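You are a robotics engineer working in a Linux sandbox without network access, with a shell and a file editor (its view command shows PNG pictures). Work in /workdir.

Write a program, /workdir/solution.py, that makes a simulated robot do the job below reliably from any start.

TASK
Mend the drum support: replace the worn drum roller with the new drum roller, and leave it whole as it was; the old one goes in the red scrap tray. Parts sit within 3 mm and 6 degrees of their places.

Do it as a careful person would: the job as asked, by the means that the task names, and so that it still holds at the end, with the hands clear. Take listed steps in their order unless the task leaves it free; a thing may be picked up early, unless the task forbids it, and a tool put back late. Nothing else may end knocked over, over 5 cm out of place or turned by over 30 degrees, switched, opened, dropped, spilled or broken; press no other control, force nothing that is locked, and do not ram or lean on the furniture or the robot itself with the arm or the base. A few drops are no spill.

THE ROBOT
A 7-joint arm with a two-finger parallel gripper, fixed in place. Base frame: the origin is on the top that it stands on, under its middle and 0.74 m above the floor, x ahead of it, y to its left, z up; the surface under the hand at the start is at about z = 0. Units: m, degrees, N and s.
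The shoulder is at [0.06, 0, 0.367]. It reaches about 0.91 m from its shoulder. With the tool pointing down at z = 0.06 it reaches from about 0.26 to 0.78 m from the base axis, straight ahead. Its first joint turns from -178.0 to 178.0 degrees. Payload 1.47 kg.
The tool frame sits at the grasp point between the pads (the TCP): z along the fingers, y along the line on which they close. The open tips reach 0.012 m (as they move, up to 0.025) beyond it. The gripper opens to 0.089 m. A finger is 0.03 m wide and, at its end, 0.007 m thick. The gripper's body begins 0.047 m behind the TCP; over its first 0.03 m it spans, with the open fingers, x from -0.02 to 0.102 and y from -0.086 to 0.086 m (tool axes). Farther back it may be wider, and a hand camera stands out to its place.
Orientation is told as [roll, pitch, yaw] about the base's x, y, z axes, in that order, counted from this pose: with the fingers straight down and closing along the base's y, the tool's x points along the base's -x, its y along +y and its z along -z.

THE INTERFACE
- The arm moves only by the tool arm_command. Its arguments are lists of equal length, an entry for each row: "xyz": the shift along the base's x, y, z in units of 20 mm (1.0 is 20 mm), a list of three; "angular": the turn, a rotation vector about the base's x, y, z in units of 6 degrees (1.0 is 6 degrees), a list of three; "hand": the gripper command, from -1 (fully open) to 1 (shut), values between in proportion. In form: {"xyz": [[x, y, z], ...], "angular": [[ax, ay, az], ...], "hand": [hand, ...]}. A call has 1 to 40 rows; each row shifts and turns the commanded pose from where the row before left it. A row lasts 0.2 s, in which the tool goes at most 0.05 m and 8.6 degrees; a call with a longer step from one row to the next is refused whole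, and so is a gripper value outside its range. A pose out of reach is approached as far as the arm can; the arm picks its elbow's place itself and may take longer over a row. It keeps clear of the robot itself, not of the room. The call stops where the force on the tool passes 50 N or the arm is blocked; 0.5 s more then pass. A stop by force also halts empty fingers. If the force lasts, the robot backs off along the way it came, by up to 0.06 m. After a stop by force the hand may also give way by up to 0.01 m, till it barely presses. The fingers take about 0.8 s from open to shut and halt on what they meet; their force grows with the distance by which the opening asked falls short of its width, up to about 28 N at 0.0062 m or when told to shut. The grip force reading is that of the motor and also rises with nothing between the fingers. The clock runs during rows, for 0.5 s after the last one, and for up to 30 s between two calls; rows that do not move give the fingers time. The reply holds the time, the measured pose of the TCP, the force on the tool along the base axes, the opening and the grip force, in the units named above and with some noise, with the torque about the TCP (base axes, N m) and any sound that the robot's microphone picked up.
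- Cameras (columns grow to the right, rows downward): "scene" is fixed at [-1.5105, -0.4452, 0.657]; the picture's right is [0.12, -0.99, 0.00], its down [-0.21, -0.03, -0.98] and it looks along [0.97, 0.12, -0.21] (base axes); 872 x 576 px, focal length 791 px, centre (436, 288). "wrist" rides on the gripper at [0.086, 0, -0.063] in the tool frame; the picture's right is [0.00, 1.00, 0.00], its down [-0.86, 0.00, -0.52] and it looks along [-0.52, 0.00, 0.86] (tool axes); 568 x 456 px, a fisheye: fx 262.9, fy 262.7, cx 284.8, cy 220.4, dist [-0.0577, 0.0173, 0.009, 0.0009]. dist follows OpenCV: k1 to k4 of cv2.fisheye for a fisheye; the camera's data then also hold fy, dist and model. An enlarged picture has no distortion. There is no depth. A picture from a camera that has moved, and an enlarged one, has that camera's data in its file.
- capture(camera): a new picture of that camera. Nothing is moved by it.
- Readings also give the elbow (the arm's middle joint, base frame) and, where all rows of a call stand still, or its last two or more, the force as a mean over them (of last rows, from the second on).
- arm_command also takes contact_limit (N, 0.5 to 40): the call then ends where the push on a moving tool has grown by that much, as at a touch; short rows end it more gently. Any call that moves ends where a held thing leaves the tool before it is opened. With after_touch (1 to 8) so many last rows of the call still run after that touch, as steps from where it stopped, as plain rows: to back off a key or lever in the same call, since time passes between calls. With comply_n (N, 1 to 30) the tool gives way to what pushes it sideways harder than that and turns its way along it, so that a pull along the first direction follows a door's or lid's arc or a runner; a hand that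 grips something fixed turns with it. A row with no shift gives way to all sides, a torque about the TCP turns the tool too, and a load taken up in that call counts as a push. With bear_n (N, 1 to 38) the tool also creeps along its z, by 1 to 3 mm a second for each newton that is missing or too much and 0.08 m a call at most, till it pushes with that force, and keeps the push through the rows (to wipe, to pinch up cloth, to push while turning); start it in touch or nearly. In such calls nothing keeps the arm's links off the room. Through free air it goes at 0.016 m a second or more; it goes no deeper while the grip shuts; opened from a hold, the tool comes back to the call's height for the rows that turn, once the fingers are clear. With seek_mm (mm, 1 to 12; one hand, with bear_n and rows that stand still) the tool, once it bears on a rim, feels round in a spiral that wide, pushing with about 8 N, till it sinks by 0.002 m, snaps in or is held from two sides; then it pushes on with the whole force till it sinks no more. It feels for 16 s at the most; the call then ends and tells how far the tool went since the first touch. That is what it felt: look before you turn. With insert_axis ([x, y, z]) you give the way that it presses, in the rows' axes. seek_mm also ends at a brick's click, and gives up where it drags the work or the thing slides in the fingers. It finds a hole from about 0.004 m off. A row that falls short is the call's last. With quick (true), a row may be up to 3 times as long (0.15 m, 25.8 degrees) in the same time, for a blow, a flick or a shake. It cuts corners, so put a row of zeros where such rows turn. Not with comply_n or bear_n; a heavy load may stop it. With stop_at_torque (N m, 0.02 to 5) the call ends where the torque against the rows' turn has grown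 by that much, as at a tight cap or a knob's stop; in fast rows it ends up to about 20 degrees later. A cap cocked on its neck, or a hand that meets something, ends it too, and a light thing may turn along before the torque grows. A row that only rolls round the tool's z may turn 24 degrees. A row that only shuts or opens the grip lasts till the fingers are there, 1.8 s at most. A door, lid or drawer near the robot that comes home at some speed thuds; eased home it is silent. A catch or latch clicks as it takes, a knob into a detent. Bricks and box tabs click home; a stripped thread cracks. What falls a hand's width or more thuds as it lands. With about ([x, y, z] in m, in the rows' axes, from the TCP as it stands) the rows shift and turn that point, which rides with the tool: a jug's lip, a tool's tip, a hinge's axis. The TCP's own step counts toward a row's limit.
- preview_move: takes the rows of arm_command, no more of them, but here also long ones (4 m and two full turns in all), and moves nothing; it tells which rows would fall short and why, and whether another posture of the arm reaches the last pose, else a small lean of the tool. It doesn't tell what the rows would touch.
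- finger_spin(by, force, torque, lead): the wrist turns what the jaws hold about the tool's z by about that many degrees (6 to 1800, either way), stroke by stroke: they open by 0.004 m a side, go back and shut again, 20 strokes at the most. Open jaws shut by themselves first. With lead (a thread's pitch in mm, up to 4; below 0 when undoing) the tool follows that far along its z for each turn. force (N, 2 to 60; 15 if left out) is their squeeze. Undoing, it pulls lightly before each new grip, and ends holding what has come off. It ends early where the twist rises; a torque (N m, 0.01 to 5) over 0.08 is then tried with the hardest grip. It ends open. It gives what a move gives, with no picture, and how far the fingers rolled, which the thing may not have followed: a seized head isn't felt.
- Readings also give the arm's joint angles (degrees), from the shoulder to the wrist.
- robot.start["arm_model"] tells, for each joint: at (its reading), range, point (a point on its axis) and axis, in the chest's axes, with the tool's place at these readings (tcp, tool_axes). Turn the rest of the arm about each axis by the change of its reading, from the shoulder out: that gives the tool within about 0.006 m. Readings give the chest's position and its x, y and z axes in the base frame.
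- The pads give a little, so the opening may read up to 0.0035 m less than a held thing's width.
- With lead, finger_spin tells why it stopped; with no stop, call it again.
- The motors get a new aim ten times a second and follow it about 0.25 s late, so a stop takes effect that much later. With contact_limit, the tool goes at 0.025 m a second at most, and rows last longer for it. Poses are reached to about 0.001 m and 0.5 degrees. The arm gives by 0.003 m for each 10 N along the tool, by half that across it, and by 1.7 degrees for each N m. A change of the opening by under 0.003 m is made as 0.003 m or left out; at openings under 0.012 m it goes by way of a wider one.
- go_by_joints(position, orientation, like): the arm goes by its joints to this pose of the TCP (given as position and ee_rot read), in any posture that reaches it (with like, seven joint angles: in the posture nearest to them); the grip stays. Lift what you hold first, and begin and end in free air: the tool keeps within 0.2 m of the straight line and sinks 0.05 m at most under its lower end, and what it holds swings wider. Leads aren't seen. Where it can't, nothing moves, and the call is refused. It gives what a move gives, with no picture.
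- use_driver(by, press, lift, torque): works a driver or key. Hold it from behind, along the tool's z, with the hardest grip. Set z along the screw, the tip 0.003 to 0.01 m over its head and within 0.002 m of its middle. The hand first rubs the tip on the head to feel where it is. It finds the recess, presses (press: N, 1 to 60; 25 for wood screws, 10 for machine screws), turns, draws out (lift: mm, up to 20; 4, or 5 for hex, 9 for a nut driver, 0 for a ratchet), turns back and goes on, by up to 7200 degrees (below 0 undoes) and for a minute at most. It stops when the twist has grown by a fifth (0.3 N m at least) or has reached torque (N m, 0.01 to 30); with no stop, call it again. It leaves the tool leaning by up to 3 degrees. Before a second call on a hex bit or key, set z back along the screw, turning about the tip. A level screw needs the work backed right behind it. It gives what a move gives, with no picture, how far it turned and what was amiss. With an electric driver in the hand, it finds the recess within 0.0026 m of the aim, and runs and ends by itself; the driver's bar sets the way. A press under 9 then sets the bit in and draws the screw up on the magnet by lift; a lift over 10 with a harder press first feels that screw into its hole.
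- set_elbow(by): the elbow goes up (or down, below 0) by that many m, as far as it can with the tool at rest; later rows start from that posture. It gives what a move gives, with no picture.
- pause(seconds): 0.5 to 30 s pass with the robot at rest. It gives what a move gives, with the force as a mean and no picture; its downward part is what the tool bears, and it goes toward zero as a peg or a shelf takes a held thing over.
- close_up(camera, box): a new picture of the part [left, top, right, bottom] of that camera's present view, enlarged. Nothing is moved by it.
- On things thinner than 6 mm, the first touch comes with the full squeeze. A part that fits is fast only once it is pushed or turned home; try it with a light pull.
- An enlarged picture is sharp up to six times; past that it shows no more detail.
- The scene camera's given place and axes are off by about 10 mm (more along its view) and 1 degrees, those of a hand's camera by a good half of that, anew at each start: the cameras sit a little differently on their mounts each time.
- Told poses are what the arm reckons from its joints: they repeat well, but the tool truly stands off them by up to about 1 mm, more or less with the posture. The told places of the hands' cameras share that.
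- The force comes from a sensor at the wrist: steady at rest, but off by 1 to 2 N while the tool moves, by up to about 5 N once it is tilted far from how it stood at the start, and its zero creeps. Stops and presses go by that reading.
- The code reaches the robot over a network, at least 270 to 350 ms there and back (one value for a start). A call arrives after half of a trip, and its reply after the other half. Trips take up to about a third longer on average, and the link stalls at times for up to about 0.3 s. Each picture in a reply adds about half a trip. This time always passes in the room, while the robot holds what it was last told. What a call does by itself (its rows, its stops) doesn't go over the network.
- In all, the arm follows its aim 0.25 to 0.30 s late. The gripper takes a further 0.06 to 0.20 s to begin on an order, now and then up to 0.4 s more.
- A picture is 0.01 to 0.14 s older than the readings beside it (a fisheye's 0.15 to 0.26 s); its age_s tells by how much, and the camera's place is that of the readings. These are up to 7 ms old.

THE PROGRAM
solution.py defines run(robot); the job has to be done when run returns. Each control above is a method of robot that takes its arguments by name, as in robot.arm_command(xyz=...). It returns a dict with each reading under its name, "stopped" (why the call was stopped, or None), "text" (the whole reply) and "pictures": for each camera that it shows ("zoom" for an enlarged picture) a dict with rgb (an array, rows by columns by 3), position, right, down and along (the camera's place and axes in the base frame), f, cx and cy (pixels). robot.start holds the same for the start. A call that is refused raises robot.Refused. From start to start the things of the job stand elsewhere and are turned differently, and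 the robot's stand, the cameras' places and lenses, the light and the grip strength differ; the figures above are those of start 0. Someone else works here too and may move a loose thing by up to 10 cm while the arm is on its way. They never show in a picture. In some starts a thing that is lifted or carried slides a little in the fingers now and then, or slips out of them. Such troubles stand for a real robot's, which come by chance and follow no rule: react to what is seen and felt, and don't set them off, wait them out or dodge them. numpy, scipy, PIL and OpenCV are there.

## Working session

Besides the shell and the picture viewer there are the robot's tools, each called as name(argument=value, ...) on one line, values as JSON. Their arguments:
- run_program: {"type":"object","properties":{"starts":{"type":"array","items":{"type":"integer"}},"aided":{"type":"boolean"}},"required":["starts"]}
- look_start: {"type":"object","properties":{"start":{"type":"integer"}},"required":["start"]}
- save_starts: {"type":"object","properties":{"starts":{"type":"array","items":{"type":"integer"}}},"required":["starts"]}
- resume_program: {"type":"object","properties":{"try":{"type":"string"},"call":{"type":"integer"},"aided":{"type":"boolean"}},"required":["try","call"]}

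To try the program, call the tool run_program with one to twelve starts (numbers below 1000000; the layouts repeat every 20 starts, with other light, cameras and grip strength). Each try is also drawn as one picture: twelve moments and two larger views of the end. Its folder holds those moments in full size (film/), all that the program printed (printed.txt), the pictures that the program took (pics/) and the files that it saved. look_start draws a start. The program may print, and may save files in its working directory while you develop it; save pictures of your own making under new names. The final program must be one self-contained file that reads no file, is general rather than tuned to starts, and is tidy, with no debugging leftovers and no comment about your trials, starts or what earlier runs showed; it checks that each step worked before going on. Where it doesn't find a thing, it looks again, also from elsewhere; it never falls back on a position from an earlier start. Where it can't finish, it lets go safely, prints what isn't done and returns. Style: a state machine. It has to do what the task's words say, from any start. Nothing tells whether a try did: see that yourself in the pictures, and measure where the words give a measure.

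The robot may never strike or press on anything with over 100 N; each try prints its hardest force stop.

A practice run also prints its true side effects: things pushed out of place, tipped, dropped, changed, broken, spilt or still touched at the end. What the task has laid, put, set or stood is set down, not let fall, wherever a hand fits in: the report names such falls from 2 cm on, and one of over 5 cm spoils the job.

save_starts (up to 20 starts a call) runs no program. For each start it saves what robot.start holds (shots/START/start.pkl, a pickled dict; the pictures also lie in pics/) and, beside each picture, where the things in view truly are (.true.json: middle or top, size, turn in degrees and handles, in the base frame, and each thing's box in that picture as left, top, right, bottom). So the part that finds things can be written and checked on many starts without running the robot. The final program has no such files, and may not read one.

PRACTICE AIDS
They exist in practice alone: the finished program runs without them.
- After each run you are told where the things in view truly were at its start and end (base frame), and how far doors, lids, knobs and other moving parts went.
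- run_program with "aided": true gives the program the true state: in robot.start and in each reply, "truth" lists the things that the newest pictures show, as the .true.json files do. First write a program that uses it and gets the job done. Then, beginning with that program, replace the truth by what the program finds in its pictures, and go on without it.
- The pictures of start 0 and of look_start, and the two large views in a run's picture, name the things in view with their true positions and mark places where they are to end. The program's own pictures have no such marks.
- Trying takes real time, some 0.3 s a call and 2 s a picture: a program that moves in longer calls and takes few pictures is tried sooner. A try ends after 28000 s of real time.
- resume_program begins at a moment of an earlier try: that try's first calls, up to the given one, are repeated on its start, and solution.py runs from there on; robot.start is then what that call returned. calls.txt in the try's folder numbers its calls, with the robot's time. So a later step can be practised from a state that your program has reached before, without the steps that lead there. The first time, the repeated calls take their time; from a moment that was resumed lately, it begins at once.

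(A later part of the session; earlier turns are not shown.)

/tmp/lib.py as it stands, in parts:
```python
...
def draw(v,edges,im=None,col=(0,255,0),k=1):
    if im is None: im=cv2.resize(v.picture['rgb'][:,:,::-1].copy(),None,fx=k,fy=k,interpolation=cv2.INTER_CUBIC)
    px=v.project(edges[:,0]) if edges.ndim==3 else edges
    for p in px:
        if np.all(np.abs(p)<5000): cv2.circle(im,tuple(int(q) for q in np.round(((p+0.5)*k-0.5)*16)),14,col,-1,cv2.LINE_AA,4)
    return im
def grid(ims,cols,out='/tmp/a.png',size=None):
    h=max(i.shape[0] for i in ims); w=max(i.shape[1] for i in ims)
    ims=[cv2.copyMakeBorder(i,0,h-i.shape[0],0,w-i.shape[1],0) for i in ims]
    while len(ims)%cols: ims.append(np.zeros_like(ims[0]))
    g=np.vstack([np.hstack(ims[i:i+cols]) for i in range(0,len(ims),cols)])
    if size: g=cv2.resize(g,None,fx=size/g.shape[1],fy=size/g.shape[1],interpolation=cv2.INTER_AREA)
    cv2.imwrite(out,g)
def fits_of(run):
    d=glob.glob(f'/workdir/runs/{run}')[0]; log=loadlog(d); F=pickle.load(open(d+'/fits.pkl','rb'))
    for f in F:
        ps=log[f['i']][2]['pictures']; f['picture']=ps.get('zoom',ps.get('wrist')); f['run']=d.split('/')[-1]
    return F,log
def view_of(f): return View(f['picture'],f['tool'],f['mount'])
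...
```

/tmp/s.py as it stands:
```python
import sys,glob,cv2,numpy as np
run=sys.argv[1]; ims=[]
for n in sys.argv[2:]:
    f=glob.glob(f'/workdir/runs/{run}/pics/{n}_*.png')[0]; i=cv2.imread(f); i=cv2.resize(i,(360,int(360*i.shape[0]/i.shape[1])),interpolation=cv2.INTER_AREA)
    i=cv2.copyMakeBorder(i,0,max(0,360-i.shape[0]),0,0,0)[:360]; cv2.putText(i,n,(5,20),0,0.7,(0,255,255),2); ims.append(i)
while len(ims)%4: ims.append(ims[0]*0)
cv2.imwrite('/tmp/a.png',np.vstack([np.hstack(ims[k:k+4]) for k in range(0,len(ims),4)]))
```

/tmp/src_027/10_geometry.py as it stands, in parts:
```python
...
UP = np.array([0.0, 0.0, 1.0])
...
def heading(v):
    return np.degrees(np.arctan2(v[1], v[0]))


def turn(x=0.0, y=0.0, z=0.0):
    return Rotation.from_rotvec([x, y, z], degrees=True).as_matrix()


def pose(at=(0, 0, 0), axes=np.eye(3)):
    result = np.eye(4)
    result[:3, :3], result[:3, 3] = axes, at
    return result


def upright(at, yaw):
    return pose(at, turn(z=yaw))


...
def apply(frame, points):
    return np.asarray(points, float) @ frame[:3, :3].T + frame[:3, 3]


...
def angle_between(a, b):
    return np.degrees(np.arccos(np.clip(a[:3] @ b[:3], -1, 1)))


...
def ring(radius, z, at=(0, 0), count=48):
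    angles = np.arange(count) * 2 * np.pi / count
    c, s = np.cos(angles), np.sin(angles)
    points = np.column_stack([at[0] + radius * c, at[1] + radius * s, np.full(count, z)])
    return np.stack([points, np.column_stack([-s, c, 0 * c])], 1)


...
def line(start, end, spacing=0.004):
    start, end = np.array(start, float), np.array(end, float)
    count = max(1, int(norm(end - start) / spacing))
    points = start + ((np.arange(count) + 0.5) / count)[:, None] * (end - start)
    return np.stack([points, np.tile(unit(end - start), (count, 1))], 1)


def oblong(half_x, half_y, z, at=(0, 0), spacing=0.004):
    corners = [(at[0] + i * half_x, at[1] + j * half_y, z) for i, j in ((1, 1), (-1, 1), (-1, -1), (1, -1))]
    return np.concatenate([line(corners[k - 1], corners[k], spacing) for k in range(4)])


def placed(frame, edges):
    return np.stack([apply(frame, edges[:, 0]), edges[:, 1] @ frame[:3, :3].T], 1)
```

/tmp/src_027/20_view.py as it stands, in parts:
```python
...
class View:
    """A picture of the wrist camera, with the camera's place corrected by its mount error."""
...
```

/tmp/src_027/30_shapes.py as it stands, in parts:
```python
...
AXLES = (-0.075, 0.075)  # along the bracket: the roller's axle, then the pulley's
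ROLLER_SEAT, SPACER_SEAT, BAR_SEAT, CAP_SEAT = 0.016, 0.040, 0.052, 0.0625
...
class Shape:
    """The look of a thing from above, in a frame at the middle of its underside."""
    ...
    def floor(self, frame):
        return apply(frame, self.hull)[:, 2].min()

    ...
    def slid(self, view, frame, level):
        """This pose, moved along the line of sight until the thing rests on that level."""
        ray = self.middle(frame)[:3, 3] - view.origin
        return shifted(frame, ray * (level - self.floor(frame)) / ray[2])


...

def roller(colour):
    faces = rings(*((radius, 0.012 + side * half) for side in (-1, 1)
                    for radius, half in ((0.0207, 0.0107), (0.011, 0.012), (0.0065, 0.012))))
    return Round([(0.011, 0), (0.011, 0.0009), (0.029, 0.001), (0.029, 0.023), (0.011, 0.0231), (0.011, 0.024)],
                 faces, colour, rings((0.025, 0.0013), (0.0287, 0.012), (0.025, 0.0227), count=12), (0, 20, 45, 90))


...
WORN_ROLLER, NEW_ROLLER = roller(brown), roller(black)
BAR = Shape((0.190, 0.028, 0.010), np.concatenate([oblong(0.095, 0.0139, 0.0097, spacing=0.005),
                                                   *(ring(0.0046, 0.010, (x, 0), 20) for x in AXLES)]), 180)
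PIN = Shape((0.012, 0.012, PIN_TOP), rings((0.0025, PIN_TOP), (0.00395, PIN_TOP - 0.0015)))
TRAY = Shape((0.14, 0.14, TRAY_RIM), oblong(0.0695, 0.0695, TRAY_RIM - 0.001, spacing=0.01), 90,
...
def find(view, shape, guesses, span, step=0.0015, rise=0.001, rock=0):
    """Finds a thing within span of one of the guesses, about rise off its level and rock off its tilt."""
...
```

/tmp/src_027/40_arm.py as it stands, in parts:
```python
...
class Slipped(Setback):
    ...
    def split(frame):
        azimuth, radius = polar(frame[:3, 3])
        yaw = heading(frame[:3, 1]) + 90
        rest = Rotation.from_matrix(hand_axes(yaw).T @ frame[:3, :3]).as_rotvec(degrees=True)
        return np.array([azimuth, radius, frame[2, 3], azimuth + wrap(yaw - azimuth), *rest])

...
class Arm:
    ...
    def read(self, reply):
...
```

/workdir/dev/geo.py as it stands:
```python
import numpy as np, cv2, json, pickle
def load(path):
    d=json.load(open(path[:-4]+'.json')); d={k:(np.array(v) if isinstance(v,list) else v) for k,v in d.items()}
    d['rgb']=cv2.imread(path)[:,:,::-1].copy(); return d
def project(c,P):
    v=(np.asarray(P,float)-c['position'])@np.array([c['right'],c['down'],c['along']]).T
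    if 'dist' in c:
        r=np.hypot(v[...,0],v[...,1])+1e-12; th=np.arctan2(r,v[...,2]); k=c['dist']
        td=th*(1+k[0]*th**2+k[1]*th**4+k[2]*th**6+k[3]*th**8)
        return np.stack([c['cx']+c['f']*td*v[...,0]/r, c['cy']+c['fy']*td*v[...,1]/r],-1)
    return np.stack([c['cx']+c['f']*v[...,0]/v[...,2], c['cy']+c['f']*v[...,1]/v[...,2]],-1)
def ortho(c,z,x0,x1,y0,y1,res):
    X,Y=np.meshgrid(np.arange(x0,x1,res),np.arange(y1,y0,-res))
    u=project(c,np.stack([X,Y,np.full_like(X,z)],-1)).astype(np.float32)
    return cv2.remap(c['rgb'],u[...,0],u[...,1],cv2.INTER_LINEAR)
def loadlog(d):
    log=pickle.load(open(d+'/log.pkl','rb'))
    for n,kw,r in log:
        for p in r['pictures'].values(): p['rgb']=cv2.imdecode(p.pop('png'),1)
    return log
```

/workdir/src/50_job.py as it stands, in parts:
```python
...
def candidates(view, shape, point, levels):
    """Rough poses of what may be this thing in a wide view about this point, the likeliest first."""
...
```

```bash
cd /workdir; cat src/40_arm.py; cat src/10_geometry.py
```

```text
# ---------------------------------------------------------------- the arm

SHOULDER = np.array([0.06, 0.0])
FULL_GAP = 0.0887


class Setback(Exception):
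    """A step did not work and may be tried again."""


class Slipped(Setback):
    """The held part has left the fingers."""


def polar(point):
    """Azimuth and radius of a point, seen from the shoulder."""
    return heading(point[:2] - SHOULDER), norm(point[:2] - SHOULDER)


def from_polar(azimuth, radius, z):
    return np.array([*SHOULDER, z]) + radius * turn(z=azimuth)[:, 0]


def hand_axes(yaw, tilt=0.0):
    """Fingers down, the camera towards yaw; a tilt swings the fingers towards the camera's side."""
    return turn(z=yaw) @ turn(y=-tilt) @ np.diag([1.0, -1.0, -1.0])


def tip_depth(gap):
    """How far the fingertips reach beyond the TCP at this opening."""
    return np.sqrt(0.055 ** 2 - (gap / 2 - 0.0089) ** 2) - 0.030


def route(start, end, step):
    """Poses from start to end that go round the shoulder and never wind the wrist up."""
    def split(frame):
        azimuth, radius = polar(frame[:3, 3])
        yaw = heading(frame[:3, 1]) + 90
        rest = Rotation.from_matrix(hand_axes(yaw).T @ frame[:3, :3]).as_rotvec(degrees=True)
        return np.array([azimuth, radius, frame[2, 3], azimuth + wrap(yaw - azimuth), *rest])

    first, change = split(start), split(end) - split(start)
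    length = norm([np.radians(change[0]) * (first[1] + max(change[1], 0)), *change[1:3]])
    count = int(max(1, np.ceil(length / step), np.ceil(norm(change[3:]) / 7)))
    stages = first + np.linspace(0, 1, count + 1)[:, None] * change
    return [pose(from_polar(*stage[:3]), hand_axes(stage[3]) @ turn(*stage[4:])) for stage in stages]


def rows_of(poses, hand):
    pairs = list(zip(poses, poses[1:]))
    turns = [Rotation.from_matrix(b[:3, :3] @ a[:3, :3].T).as_rotvec(degrees=True) for a, b in pairs]
    return {"xyz": [((b - a)[:3, 3] / 0.02).tolist() for a, b in pairs],
            "angular": [(angles / 6).tolist() for angles in turns], "hand": [hand] * len(pairs)}


class Arm:
    """Moves the tool and keeps its latest readings."""

    def __init__(self, robot):
        self.robot = robot
        self.held_width = None
        self.sounds = ""
        self.read(robot.start)
        self.aim = self.tool
        self.hand = float(np.clip(1 - 2 * self.gap / FULL_GAP, -1, 1))

    def read(self, reply):
        axes = Rotation.from_euler("xyz", reply["ee_rot"], degrees=True).as_matrix() @ DOWNWARD
        self.tool = pose(reply["position"], axes)
        self.force = np.array(reply["wrist_force"], float)
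        self.gap = reply["finger_gap"]
        self.twisted = max(abs(reply["joint angles"][2]), abs(reply["joint angles"][4])) > 70
        self.sounds += str(reply.get("heard", ""))
        self.stopped = reply.get("stopped")

    def check_hold(self):
        if self.held_width and (self.gap < 0.5 * self.held_width or "left" in (self.stopped or "")):
            self.held_width = None
            raise Slipped("it slipped out of the fingers")

    def follow(self, poses, **options):
        """One call along these poses. The next starts from the measured pose, unless the tool is loaded."""
        before = self.force
        self.read(self.robot.arm_command(**rows_of(poses, self.hand), **options))
        loaded = max(norm(self.force), norm(before)) > 2.5 and norm((self.tool - poses[-1])[:3, 3]) < 0.03
        self.aim = poses[-1] if loaded and not self.stopped and "bear_n" not in options else self.tool
        self.check_hold()

    def move(self, target, step=0.035, still=0, **options):
        """Goes to a pose; tells whether it got there without a stop."""
        poses = route(self.aim, target, step) + [target] * still
        for first in range(0, len(poses) - 1, 40):
            self.follow(poses[first:first + 41], **options)
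            if self.stopped:
                return False
        return True

    def go(self, target, **options):
        """Goes to a pose through free air."""
        if not self.move(target, **options):
            raise Setback(f"the arm was stopped: {self.stopped}")

    def rise(self, z):
        if self.aim[2, 3] < z - 0.002:
            self.go(at_height(self.aim, z))

    def feel(self, target, force, step=0.002, **options):
        """Goes slowly towards a pose; tells whether it touched something."""
        return not self.move(target, step, contact_limit=force, **options)

    def wiggle(self):
        """Bears down lightly and feels round in a small spiral; tells whether the tool sank."""
        start = self.tool
        for k, radius in enumerate([0, *np.linspace(0.0005, 0.0023, 16)]):
            target = at_height(shifted(start, radius * turn(z=70 * k)[:, 0]), self.aim[2, 3])
            self.follow(route(self.aim, target, 0.0007) + [target], bear_n=5, insert_axis=[0, 0, -1])
            if start[2, 3] - self.tool[2, 3] > 0.0025:
                return True
            if self.stopped or norm(self.force[:2]) > 6:
                break
        return False

    def swing(self, target):
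        """Goes to a pose high above the bench and takes an elbow-up posture there."""
        azimuth = polar(target[:3, 3])[0]
        like = [azimuth, 0, 0, 110, 0, 70, wrap(azimuth - heading(target[:3, 1]) - 90)]
        angles = Rotation.from_matrix(target[:3, :3] @ DOWNWARD).as_euler("xyz", degrees=True)
        self.read(self.robot.go_by_joints(position=target[:3, 3].tolist(), orientation=angles.tolist(),
                                          like=[float(angle) for angle in like]))
        self.aim = self.tool
        self.check_hold()

    def reaches(self, *stations):
        """Whether the arm can go through these poses from where it is."""
        poses = route(self.aim, stations[0], 0.1)[::3]
        for start, end in zip(stations, stations[1:]):
            poses += route(start, end, 0.03)
        return "every row is in reach" in self.robot.preview_move(**rows_of(poses, self.hand))["text"]

    def set_gap(self, gap):
        self.held_width = None
        self.hand = float(np.clip(1 - 2 * gap / FULL_GAP, -1, 1))
        self.read(self.robot.arm_command(**rows_of([self.aim] * 2, self.hand)))
import itertools
from collections import deque
from dataclasses import dataclass
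from enum import Enum, auto

import cv2
import numpy as np
from scipy.optimize import least_squares
from scipy.spatial.transform import Rotation

# ---------------------------------------------------------------- geometry
# Lengths are in metres and angles in degrees. A pose is a 4 x 4 matrix.

UP = np.array([0.0, 0.0, 1.0])
DOWNWARD = np.diag([-1.0, 1.0, -1.0])


def norm(v):
    return np.linalg.norm(v, axis=-1)


def unit(v):
    return v / (norm(v)[..., None] + 1e-12)


def wrap(angle, period=360):
    return (angle + period / 2) % period - period / 2


def heading(v):
    return np.degrees(np.arctan2(v[1], v[0]))


def turn(x=0.0, y=0.0, z=0.0):
    return Rotation.from_rotvec([x, y, z], degrees=True).as_matrix()


def pose(at=(0, 0, 0), axes=np.eye(3)):
    result = np.eye(4)
    result[:3, :3], result[:3, 3] = axes, at
    return result


def upright(at, yaw):
    return pose(at, turn(z=yaw))


def shifted(start, by):
    return pose(by) @ start


def at_height(start, z):
    return shifted(start, (z - start[2, 3]) * UP)


def apply(frame, points):
    return np.asarray(points, float) @ frame[:3, :3].T + frame[:3, 3]


def apply_all(frames, points):
    return points @ frames[:, :3, :3].transpose(0, 2, 1) + frames[:, None, :3, 3]


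def spread(half, step):
    """Values from -half to half."""
    return np.arange(-round(half / step), round(half / step) + 1) * step


def poses_around(centre, x=(0,), y=(0,), z=(0,), pitch=(0,), yaw=(0,)):
    """Every combination of these shifts and turns, taken along the axes of a pose."""
    grid = np.stack(np.meshgrid(x, y, z, pitch, yaw), -1).reshape(-1, 5)
    poses = np.tile(np.eye(4), (len(grid), 1, 1))
    poses[:, :3, 3] = grid[:, :3]
    poses[:, :3, :3] = Rotation.from_euler("yz", grid[:, 3:], degrees=True).as_matrix()
    return centre @ poses


def apart(a, b):
    """The level distance between two poses."""
    return norm(a[:2, 3] - b[:2, 3])


def angle_between(a, b):
    return np.degrees(np.arccos(np.clip(a[:3] @ b[:3], -1, 1)))


# An edge model is an array of (point, tangent) pairs.

def ring(radius, z, at=(0, 0), count=48):
    angles = np.arange(count) * 2 * np.pi / count
    c, s = np.cos(angles), np.sin(angles)
    points = np.column_stack([at[0] + radius * c, at[1] + radius * s, np.full(count, z)])
    return np.stack([points, np.column_stack([-s, c, 0 * c])], 1)


def rings(*profile, count=32):
    return np.concatenate([ring(radius, z, count=count) for radius, z in profile])


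def line(start, end, spacing=0.004):
    start, end = np.array(start, float), np.array(end, float)
    count = max(1, int(norm(end - start) / spacing))
    points = start + ((np.arange(count) + 0.5) / count)[:, None] * (end - start)
    return np.stack([points, np.tile(unit(end - start), (count, 1))], 1)


def oblong(half_x, half_y, z, at=(0, 0), spacing=0.004):
    corners = [(at[0] + i * half_x, at[1] + j * half_y, z) for i, j in ((1, 1), (-1, 1), (-1, -1), (1, -1))]
    return np.concatenate([line(corners[k - 1], corners[k], spacing) for k in range(4)])


def placed(frame, edges):
    return np.stack([apply(frame, edges[:, 0]), edges[:, 1] @ frame[:3, :3].T], 1)
```

```bash
cd /workdir; cat src/20_view.py; cat dev/fake_slip.py; cat dev/build.sh
```

```text
# ---------------------------------------------------------------- pictures

class View:
    """A picture of the wrist camera, with the camera's place corrected by its mount error."""

    def __init__(self, picture, tool, mount):
        self.picture, self.tool = picture, tool
        self.rgb = cv2.GaussianBlur(picture["rgb"].astype(np.float32), (0, 0), 0.8)
        self.centre = np.array([picture["cx"], picture["cy"]])
        self.focal = np.array([picture["f"], picture.get("fy", picture["f"])])
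        self.dist = picture.get("dist")
        self.grains = {}
        self.remount(mount)

    def remount(self, mount):
        """Mount: a shift and a rotation vector, both along the tool's axes."""
        told = np.column_stack([self.picture[name] for name in ("right", "down", "along")])
        self.mount = mount
        self.axes = turn(*self.tool[:3, :3] @ mount[3:]) @ told
        self.origin = self.picture["position"] + self.tool[:3, :3] @ mount[:3]

    def bend(self, angle):
        return angle * np.polyval([*self.dist[::-1], 1.0], angle ** 2)

    def project(self, points):
        v = (np.asarray(points, float) - self.origin) @ self.axes
        if self.dist is None:
            return self.centre + self.focal * v[..., :2] / np.maximum(v[..., 2:], 1e-4)
        angle = np.arctan2(norm(v[..., :2])[..., None], v[..., 2:])
        return self.centre + self.focal * unit(v[..., :2]) * self.bend(angle)

    def on_level(self, pixels, z):
        q = (np.asarray(pixels, float) - self.centre) / self.focal
        off, angles = norm(q)[..., None], np.linspace(0, 1.5, 600)
        angle = np.arctan(off) if self.dist is None else np.interp(off, self.bend(angles), angles)
        rays = np.concatenate([unit(q) * np.sin(angle), np.cos(angle)], -1) @ self.axes.T
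        return self.origin + rays * (z - self.origin[2]) / np.minimum(rays[..., 2:], -1e-3)

    def scale(self, points):
        """Pixels per metre at these points."""
        return self.focal[0] / norm(points - self.origin)

    def colours(self, pixels):
        grid = np.atleast_3d(pixels.T).T.astype(np.float32)
        found = cv2.remap(self.rgb, grid[..., 0], grid[..., 1], cv2.INTER_LINEAR, borderMode=cv2.BORDER_REPLICATE)
        return found.reshape(*pixels.shape[:-1], 3)

    def shows(self, pixels, margin=3):
        return np.all((pixels > margin) & (pixels < np.array(self.rgb.shape[1::-1]) - 1 - margin), -1)

    def nearest_edges(self, edges, reach):
        """For each model edge: the picture's edge within reach, its normal and its weight."""
        pixels = self.project(edges[:, 0])
        along = unit(self.project(edges[:, 0] + 1e-4 * edges[:, 1]) - pixels)
        across = along[:, ::-1] * [1, -1]
        width = max(2.5, reach * np.median(self.scale(edges[:, 0])))
        steps = np.arange(-np.ceil(width) - 1, np.ceil(width) + 1.1, 0.5)
        probes = pixels[:, None] + steps[:, None] * across[:, None]
        shade = np.sqrt(10 + sum(self.colours(probes + k * along[:, None]) for k in (-1.5, 0, 1.5)) / 3)
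        slope = norm(shade[:, 2:] - shade[:, :-2])
        before, middle, after, steps = slope[:, :-2], slope[:, 1:-1], slope[:, 2:], steps[2:-2]
        peaks = middle * ((middle >= before) & (middle >= after))
        best = np.arange(len(pixels)), np.argmax(peaks * np.exp(-0.5 * (steps / width) ** 2), 1)
        curve = np.minimum(before[best] - 2 * middle[best] + after[best], -1e-6)
        offset = steps[best[1]] + 0.25 * np.clip((before[best] - after[best]) / curve, -2, 2)
        weight = np.clip(peaks[best] / 0.5, 0, 1) * self.shows(pixels, width + 2)
        return pixels + offset[:, None] * across, across, weight

    def grain(self, blur):
        """Strength and doubled direction of the edges after a blur of so many pixels, as complex numbers."""
        if blur not in self.grains:
            shade = cv2.GaussianBlur(np.sqrt(10 + self.rgb), (0, 0), blur)
            slope = blur / 8 * (cv2.Sobel(shade, -1, 1, 0) + 1j * cv2.Sobel(shade, -1, 0, 1))
            self.grains[blur] = np.sum(slope ** 2, -1) / (np.sum(np.abs(slope) ** 2, -1) + 0.2)
        return self.grains[blur]

    def edge_support(self, edges, poses, step):
        """For poses about one step apart: how well the picture's edges run along the model's."""
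        grain = self.grain(max(1.0, round(1.2 * step * self.scale(poses[len(poses) // 2, :3, 3])) / 2))
        support = []
        for batch in np.array_split(poses, 1 + len(poses) // 4000):
            pixels = self.project(apply_all(batch, edges[:, 0]))
            along = unit(self.project(apply_all(batch, edges[:, 0] + 1e-4 * edges[:, 1])) - pixels) @ [1, 1j]
            shown = self.shows(pixels)
            at = np.rint(pixels * shown[..., None]).astype(int)
            support.append(np.mean(-(grain[at[..., 1], at[..., 0]] * along.conj() ** 2).real * shown, 1))
        return np.concatenate(support)

    def colour_support(self, colour, spots, poses):
        """For each pose: the share of the spots that show this colour."""
        pixels = self.project(apply_all(poses, spots))
        shown = self.shows(pixels)
        at = np.rint(pixels * shown[..., None]).astype(int)
        return np.mean((colour(*self.rgb[at[..., 1], at[..., 0]].T + 4).T > 1) & shown, 1)

    def patches(self, colour, width, z):
        """Where patches of this colour and of about this width lie, if they are at height z."""
        strength, found = colour(*self.rgb.T + 4).T, []
        for least in (1.0, 1.1, 1.25):
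            mask = cv2.morphologyEx((strength > least).astype(np.uint8), cv2.MORPH_OPEN, np.ones((3, 3)))
            _, _, stats, middles = cv2.connectedComponentsWithStats(mask)
            for area, place in zip(stats[1:, cv2.CC_STAT_AREA], self.on_level(middles[1:], z)):
                size = np.sqrt(area * 4 / np.pi) / self.scale(place) / width
                if 0.55 < size < 1.7 and norm(place) < 1.1 and all(norm(place - old) > width for old in found):
                    found.append(place)
        return found

# ---- development: let parts go at random moments
class Arm(Arm):
    fuse=None; rng=None; count=0
    def follow(s,poses,**options):
        if s.rng is None: s.rng=np.random.default_rng(int(abs(s.tool[0,3]*1e7+s.tool[1,3]*1e8+s.force[0]*1e3))%2**31+SALT)
        if not s.held_width: s.fuse=None
        elif s.fuse is None:
            p=CHANCE.get(round(s.held_width*1000) if s.held_width<0.04 else 57,0.1)*(0.4 if s.count>=2 else 1)*(s.count<4)
            s.fuse=int(s.rng.integers(4,16)) if s.rng.random()<p else 10**6
        n=len(poses)-1
        if s.fuse is not None and not options and s.fuse<n and poses[s.fuse+1][2,3]>0.045:
            k=max(s.fuse,0); rows=rows_of(poses[:k+3],s.hand); h=float(1-2*(s.held_width+0.005)/FULL_GAP)
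            rows['hand']=[s.hand]*k+[h]*(len(rows['hand'])-k)
            s.read(s.robot.arm_command(**rows)); s.aim=s.tool; s.hand=h; s.held_width=None; s.fuse=None; s.count+=1
            raise Slipped('let go on purpose')
        if s.fuse is not None: s.fuse=max(s.fuse-n,0)
        super().follow(poses,**options)
SALT=0
CHANCE={25:0.45,26:0.45,23:0.4,24:0.4,28:0.25,57:0.3}
#!/bin/bash
# usage: build.sh [extra files]  -> solution.py
cd /workdir; cat src/[0-9]*.py "$@" > solution.py; python -m py_compile solution.py && wc -l solution.py
```

```bash
cd /workdir; ls runs/028_start79/pics | grep png | sed -n '1,44p' | tr '\n' ' '; echo; ls runs/028_start79/pics | grep png | tail -12 | tr '\n' ' '; cat runs/028_start79/pics/224_zoom.json
```

```text
000_scene.png 000_wrist.png 005_wrist.png 007_zoom.png 010_zoom.png 013_zoom.png 015_zoom.png 020_zoom.png 030_zoom.png 036_zoom.png 042_zoom.png 052_zoom.png 059_zoom.png 065_zoom.png 075_zoom.png 081_zoom.png 087_zoom.png 097_zoom.png 103_zoom.png 108_wrist.png 109_zoom.png 111_zoom.png 114_zoom.png 115_zoom.png 121_zoom.png 129_zoom.png 131_zoom.png 137_zoom.png 142_wrist.png 143_zoom.png 145_zoom.png 154_zoom.png 162_zoom.png 164_zoom.png 178_zoom.png 187_zoom.png 194_zoom.png 197_zoom.png 205_zoom.png 211_zoom.png 221_wrist.png 222_zoom.png 223_zoom.png 224_zoom.png 
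724_zoom.png 728_wrist.png 729_zoom.png 731_zoom.png 733_zoom.png 734_zoom.png 736_zoom.png 738_zoom.png 739_zoom.png 741_zoom.png 743_zoom.png 745_zoom.png {"position": [0.5937, 0.0462, 0.4094], "right": [0.0884, -0.9961, -0.0006], "down": [-0.9473, -0.0843, 0.309], "along": [-0.3079, -0.0268, -0.951], "f": 953.3, "cx": 278.1, "cy": 325.3, "age_s": 0.239}
```

```bash
cd /workdir; python /tmp/s.py 028_start79 205 211 221 222 223 224 230 231 241 278 741 745
```

```text
(no output)
```

View /tmp/a.png

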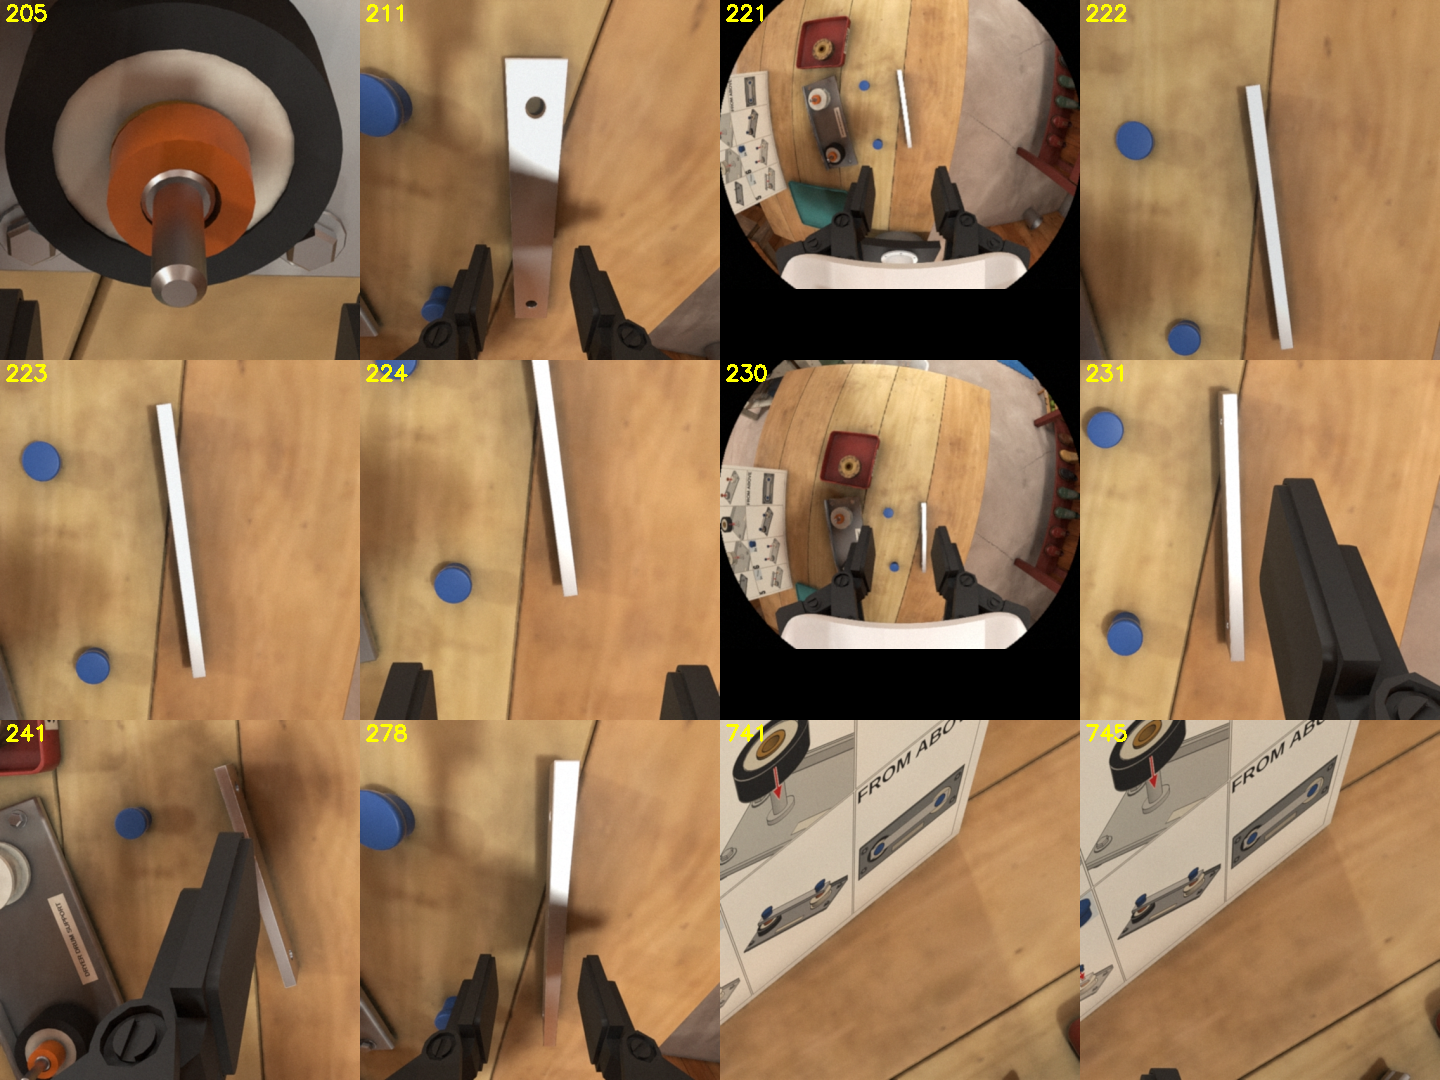

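```bash
cd /workdir; cp -r src /tmp/src_028
python - <<'E'
def sub(p,old,new):
    s=open(p).read(); assert s.count(old)==1,(old,s.count(old)); open(p,'w').write(s.replace(old,new))
p='src/30_shapes.py'
sub(p,'''def roller(colour):''','''class Bar(Shape):
    """The keeper bar. It lies flat or stands on a long edge, and is known by the face that is uppermost."""

    def __init__(self):
        broad = [oblong(0.095, 0.0139, 0.0097, spacing=0.005), *(ring(0.0046, 0.010, (x, 0), 20) for x in AXLES)]
        super().__init__((0.190, 0.028, 0.010), np.concatenate(broad), 180)
        sides = [line((-0.095, 0.0137, z), (0.095, 0.0137, z), 0.01) for z in (0.0001, 0.0099)]
        ends = [line((x, 0.0137, 0.002), (x, 0.0137, 0.008), 0.0004) for x in (-0.095, 0.095)]
        self.narrow = np.concatenate(sides + ends)

    def look(self, view, frame):
        return self.marks if frame[2, 2] > frame[2, 1] else self.narrow, None

    def middle(self, frame):
        return upright(apply(frame, self.height / 2 * UP), heading(frame[:, 0]))

    def attitudes(self, frame, step=None):
        return [self.middle(frame) @ pose(axes=turn(x=roll)) @ pose(-self.height / 2 * UP) for roll in (0, 90)]


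def roller(colour):''')
sub(p,'''BAR = Shape((0.190, 0.028, 0.010), np.concatenate([oblong(0.095, 0.0139, 0.0097, spacing=0.005),
                                                   *(ring(0.0046, 0.010, (x, 0), 20) for x in AXLES)]), 180)
''','''BAR = Bar()
''')
E
cat > /tmp/edge.py <<'E'
exec(open('/tmp/lib.py').read())
import json
def pv(n):
    f=glob.glob(f'/workdir/runs/028_start79/pics/{n}_*.png')[0]; p=json.load(open(f[:-4]+'.json')); p={k:(np.array(v) if isinstance(v,list) else v) for k,v in p.items()}
    p['rgb']=cv2.imread(f)[:,:,::-1].copy(); return View(p,np.eye(4),np.zeros(6))
w=pv(221); ims=[]
for g in candidates(w,BAR,np.array([0.54,0.04,0]),(0.002,BAR_SEAT)):
    m=BAR.middle(g); print('cand',m[:3,3].round(3),round(heading(m[:,0])),round(angle_between(g[:,2],UP)))
g0=upright((0.545,0.034,0.002),14)
for n in (222,223,231,241,278):
    v=pv(n)
    for k in (0,1):
        ways=[BAR.slid(v,BAR.attitudes(g0)[k],l) for l in (0.002,0.045)]
        s,q=find(v,BAR,ways,0.018,rise=0.01,rock=6)
        print(n,k,BAR.middle(s)[:3,3].round(4),round(angle_between(s[:,2],UP)),round(q,2))
        im=draw(v,placed(s,BAR.look(v,s)[0])); cv2.putText(im,'%d %d %.2f'%(n,k,q),(5,25),0,0.9,(0,255,255),2); ims.append(im)
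grid(ims,5,size=1700)
# flat bars: what does the on-edge model score?
for d in sorted(glob.glob('/workdir/runs/02[4-7]_start*')):
    try: F,log=fits_of(d.split('/')[-1])
    except Exception as e: continue
    seen=set(); out=[]
    for f in sorted(F,key=lambda f:-f['q']):
        if f['shape']=='BAR' and 'gauge' not in f['by'] and f['i'] not in seen and (f['pose'][2,3]<0.04):
            seen.add(f['i']); v=view_of(f)
            way=BAR.slid(v,BAR.attitudes(f['pose'])[1],BAR.floor(f['pose']))
            s,q=find(v,BAR,[way],0.021,rise=0.002,rock=6); out.append('%.2f/%.2f'%(f['q'],q))
    print(d[-11:],' '.join(out[:9]))
E
python /tmp/edge.py
```

```text
cand [0.558 0.04  0.007] 11 0
cand [0.54  0.034 0.007] 0 0
cand [0.486 0.034 0.007] 4 0
cand [0.552 0.04  0.057] 11 0
cand [0.534 0.034 0.057] 0 0
cand [0.534 0.172 0.057] 11 0
cand [0.546 0.034 0.007] 14 90
cand [0.462 0.178 0.007] 33 90
cand [0.546 0.196 0.007] 0 90
222 0 [0.5424 0.0412 0.0091] 19 0.44
222 1 [0.5428 0.032  0.0155] 91 1.0
223 0 [0.5414 0.041  0.0142] 25 0.46
223 1 [0.5428 0.0319 0.0144] 91 1.0
231 0 [0.5564 0.0512 0.0566] 13 0.45
231 1 [0.5422 0.0325 0.0073] 90 1.0
241 0 [0.5579 0.0377 0.0513] 2 0.4
241 1 [0.5467 0.0321 0.0229] 94 0.9
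278 0 [0.5456 0.0259 0.0103] 15 0.19
278 1 [0.5429 0.0327 0.0149] 100 0.75
024_start12 1.00/0.70 0.99/0.68 0.79/0.53 0.76/0.52 0.71/0.32
024_start13 1.00/0.61 0.90/0.63 0.87/0.57 0.87/0.55 0.87/0.55
024_start15 0.82/0.42 0.76/0.36
024_start16 0.90/0.51 0.88/0.36
024_start17 0.92/0.57 0.90/0.55
024_start18 0.84/0.69 0.82/0.69
024_start19 0.83/0.78 0.81/0.56
027_start58 0.77/0.67 0.72/0.46
027_start68 0.85/0.69 0.83/0.66
027_start69 0.84/0.55 0.83/0.38
027_start70 0.83/0.36 0.80/0.35
027_start71 0.84/0.31 0.82/0.35
027_start72 0.93/0.35 0.86/0.33
027_start73 1.00/0.58 0.95/0.55 0.88/0.59 0.87/0.53 0.75/0.55
027_start74 0.87/0.54 0.85/0.50
027_start75 0.82/0.32 0.82/0.28
027_start76 0.90/0.67 0.89/0.32
027_start77 0.91/0.52 0.89/0.57
027_start78 0.85/0.52 0.82/0.49
```

View /tmp/a.png

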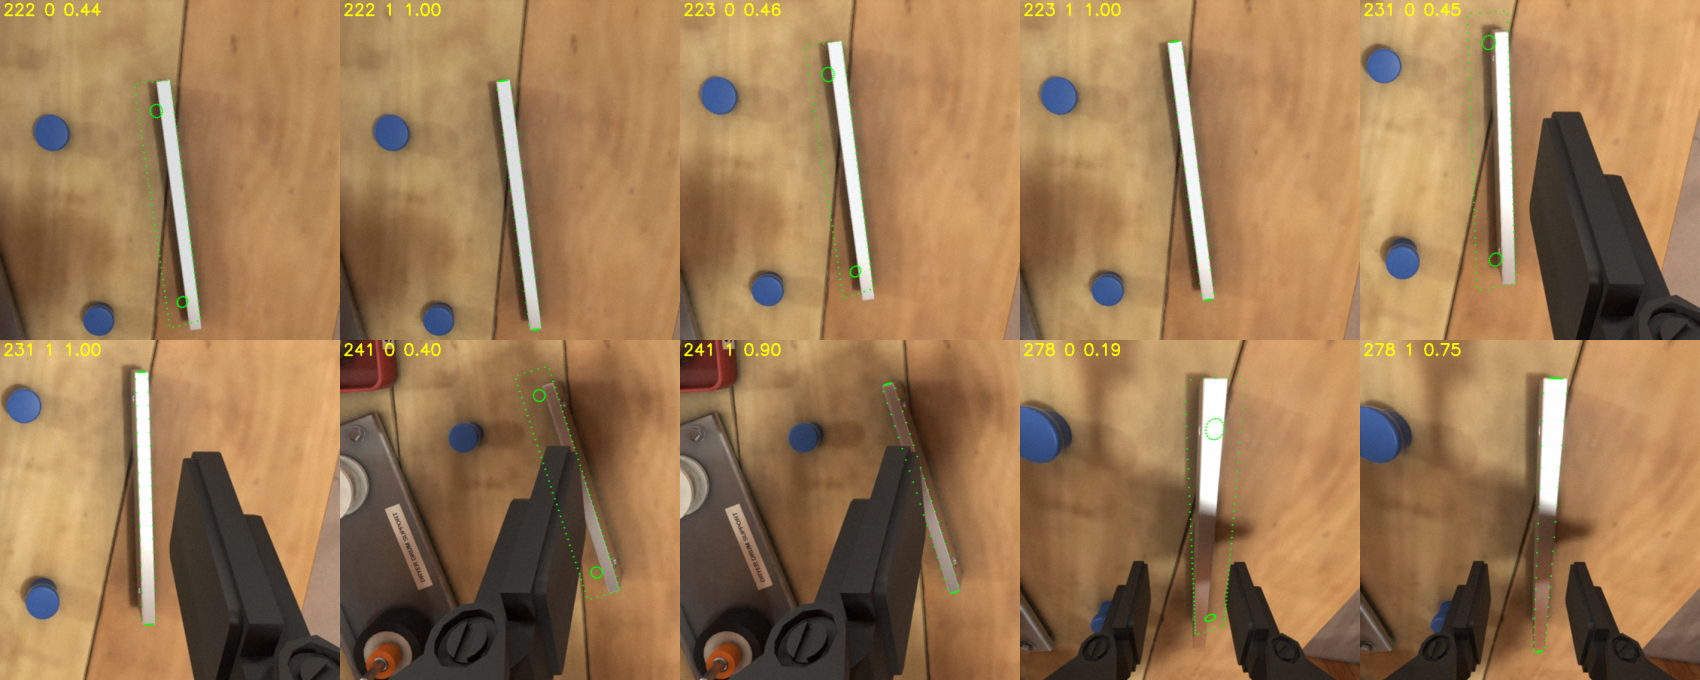

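```bash
cd /workdir; cat > /tmp/edge2.py <<'E'
exec(open('/tmp/lib.py').read())
import json
def pv(n):
    f=glob.glob(f'/workdir/runs/028_start79/pics/{n}_*.png')[0]; p=json.load(open(f[:-4]+'.json')); p={k:(np.array(v) if isinstance(v,list) else v) for k,v in p.items()}
    p['rgb']=cv2.imread(f)[:,:,::-1].copy(); return View(p,np.eye(4),np.zeros(6))
def narrow(ns,ne):
    sides = [line((-0.095, 0.0137, z), (0.095, 0.0137, z), 0.19/ns-1e-6) for z in (0.0001, 0.0099)]
    ends = [line((x, 0.0137, 0.002), (x, 0.0137, 0.008), 0.006/ne-1e-7) for x in (-0.095, 0.095)]
    return np.concatenate(sides+ends)
cases=[]
for d in sorted(glob.glob('/workdir/runs/02[2-7]_start*')):
    try: F,log=fits_of(d.split('/')[-1])
    except Exception as e: continue
    seen=set()
    for f in sorted(F,key=lambda f:-f['q']):
        if f['shape']=='BAR' and 'examine' in f['by'] and f['i'] not in seen:
            seen.add(f['i']); cases.append((d[-11:],f))
print(len(cases))
for ns,ne in ((19,15),(25,9),(28,6)):
    BAR.narrow=narrow(ns,ne); print(ns,ne)
    g0=upright((0.545,0.034,0.002),14); out=[]
    for n in (222,223,231,241,278):
        v=pv(n); s,q=find(v,BAR,[BAR.slid(v,w,l) for w in BAR.attitudes(g0) for l in (0.002,0.045)],0.012,rise=0.01,rock=6); out.append('%d:%.2f'%(angle_between(s[:,2],UP),q))
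    print(' edge',*out); out=[]
    for name,f in cases:
        v=view_of(f); g=f['pose']
        s,q=find(v,BAR,[BAR.slid(v,w,l) for w in BAR.attitudes(g) for l in (0.002,0.045)],0.012,rise=0.01,rock=6)
        if angle_between(s[:,2],UP)>45 or q<f['q']-0.1: out.append('%s/%d %.2f->%d:%.2f'%(name[2]+name[9:],f['i'],f['q'],angle_between(s[:,2],UP),q))
    print(' changed',len(out),*out[:40],sep=' | ')
E
python /tmp/edge2.py
```

```text
256
19 15
 edge 90:1.00 90:1.00 89:1.00 93:0.90 100:0.75
 changed | 154 | 2t9/361 0.73->89:1.00 | 2t9/650 0.68->89:1.00 | 2t9/428 0.67->100:1.00 | 2t9/444 0.67->103:1.00 | 2t9/326 0.67->89:0.97 | 2t9/771 0.67->89:1.00 | 2t9/324 0.66->88:1.00 | 2t9/89 0.66->84:0.69 | 2t9/652 0.65->86:1.00 | 2t9/508 0.65->89:0.76 | 2t9/586 0.64->97:1.00 | 2t9/569 0.63->8:0.51 | 2t9/769 0.63->89:1.00 | 2t9/581 0.63->13:0.52 | 2t9/440 0.63->105:1.00 | 2t9/484 0.62->125:0.69 | 2t9/488 0.62->126:0.70 | 2t9/676 0.62->137:0.72 | 2t9/672 0.62->134:0.79 | 2t9/312 0.62->120:0.71 | 2t9/283 0.62->134:0.75 | 2t9/591 0.62->14:0.52 | 2t9/308 0.61->120:0.74 | 2t9/561 0.61->133:0.85 | 2t9/320 0.61->119:0.73 | 2t9/565 0.61->134:0.74 | 2t9/595 0.61->99:1.00 | 2t9/399 0.61->138:0.75 | 2t9/472 0.61->89:0.71 | 2t9/291 0.61->129:0.75 | 2t9/697 0.60->99:1.00 | 2t9/299 0.60->131:0.72 | 2t9/680 0.60->130:0.94 | 2t9/714 0.60->100:1.00 | 2t9/688 0.60->138:0.77 | 2t9/113 0.60->89:0.75 | 2t9/710 0.60->102:1.00 | 2t9/706 0.59->103:1.00 | 2t9/510 0.59->81:0.64 | 2t9/512 0.58->90:0.76
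25 9
 edge 90:1.00 90:1.00 89:1.00 93:0.87 99:0.75
 changed | 187 | 2t9/361 0.73->89:1.00 | 2t9/650 0.68->88:1.00 | 2t9/428 0.67->82:0.79 | 2t9/444 0.67->104:1.00 | 2t9/326 0.67->90:0.98 | 2t9/771 0.67->90:1.00 | 2t9/324 0.66->88:1.00 | 2t9/89 0.66->84:0.72 | 2t9/652 0.65->86:1.00 | 2t9/508 0.65->89:0.84 | 2t9/586 0.64->97:1.00 | 2t9/569 0.63->134:0.87 | 2t9/769 0.63->89:1.00 | 2t9/581 0.63->134:0.90 | 2t9/440 0.63->101:0.70 | 2t9/484 0.62->129:0.77 | 2t9/488 0.62->133:0.72 | 2t9/676 0.62->135:0.81 | 2t9/295 0.62->131:0.96 | 2t9/672 0.62->132:0.80 | 2t9/312 0.62->120:0.82 | 2t9/283 0.62->129:0.97 | 2t9/573 0.62->139:0.84 | 2t9/518 0.62->138:0.79 | 2t9/534 0.62->139:0.84 | 2t9/591 0.62->84:0.82 | 2t9/395 0.62->139:0.84 | 2t9/387 0.62->137:0.79 | 2t9/308 0.61->120:0.85 | 2t9/561 0.61->133:0.91 | 2t9/320 0.61->119:0.80 | 2t9/565 0.61->134:0.81 | 2t9/577 0.61->134:0.83 | 2t9/595 0.61->99:1.00 | 2t9/399 0.61->135:0.91 | 2t9/472 0.61->90:0.87 | 2t9/291 0.61->130:0.83 | 2t9/697 0.60->99:1.00 | 2t9/643 0.60->81:0.68 | 2t9/514 0.60->79:0.66
28 6
 edge 90:1.00 90:1.00 90:1.00 93:0.87 97:0.73
 changed | 202 | 2t9/361 0.73->89:1.00 | 2t9/650 0.68->89:1.00 | 2t9/428 0.67->96:0.79 | 2t9/444 0.67->105:1.00 | 2t9/326 0.67->90:0.98 | 2t9/771 0.67->90:1.00 | 2t9/324 0.66->88:1.00 | 2t9/89 0.66->80:0.76 | 2t9/652 0.65->85:1.00 | 2t9/508 0.65->89:0.86 | 2t9/586 0.64->97:1.00 | 2t9/569 0.63->134:0.88 | 2t9/769 0.63->89:1.00 | 2t9/581 0.63->134:0.90 | 2t9/440 0.63->100:0.78 | 2t9/484 0.62->129:0.84 | 2t9/676 0.62->133:0.87 | 2t9/295 0.62->132:0.96 | 2t9/672 0.62->132:0.84 | 2t9/312 0.62->120:0.84 | 2t9/283 0.62->130:0.91 | 2t9/573 0.62->136:0.90 | 2t9/524 0.62->80:0.79 | 2t9/518 0.62->137:0.82 | 2t9/534 0.62->138:0.87 | 2t9/344 0.62->141:0.91 | 2t9/591 0.62->84:0.83 | 2t9/395 0.62->139:0.87 |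 2t9/387 0.62->136:0.82 | 2t9/308 0.61->120:0.88 | 2t9/561 0.61->133:0.96 | 2t9/320 0.61->119:0.86 | 2t9/565 0.61->135:0.79 | 2t9/595 0.61->99:1.00 | 2t9/399 0.61->135:0.94 | 2t9/472 0.61->84:0.84 | 2t9/291 0.61->130:0.94 | 2t9/697 0.60->100:1.00 | 2t9/643 0.60->80:0.70 | 2t9/514 0.60->78:0.69
```

```bash
cd /workdir; cat > /tmp/edge3.py <<'E'
exec(open('/tmp/edge2.py').read().split('for ns,ne in')[0])
from collections import Counter
print(Counter(n for n,f in cases))
ims=[]
for name,f in cases:
    if name.endswith('start9') and f['i'] in (361,89,508,484,676,672,561,472,113,680,512,569):
        v=view_of(f); g=f['pose']
        s,q=find(v,BAR,[BAR.slid(v,w,l) for w in BAR.attitudes(g) for l in (0.002,0.045)],0.012,rise=0.01,rock=6)
        im=draw(v,placed(s,BAR.look(v,s)[0])); cv2.putText(im,'%d %d %.2f z%.3f'%(f['i'],angle_between(s[:,2],UP),q,BAR.floor(s)),(5,25),0,0.9,(0,255,255),2); ims.append(im)
grid(ims,4,size=1600)
E
python /tmp/edge3.py
```

```text
256
Counter({'/023_start9': 246, '023_start11': 2, '023_start14': 2, '024_start12': 2, '024_start13': 2, '027_start73': 2})
```

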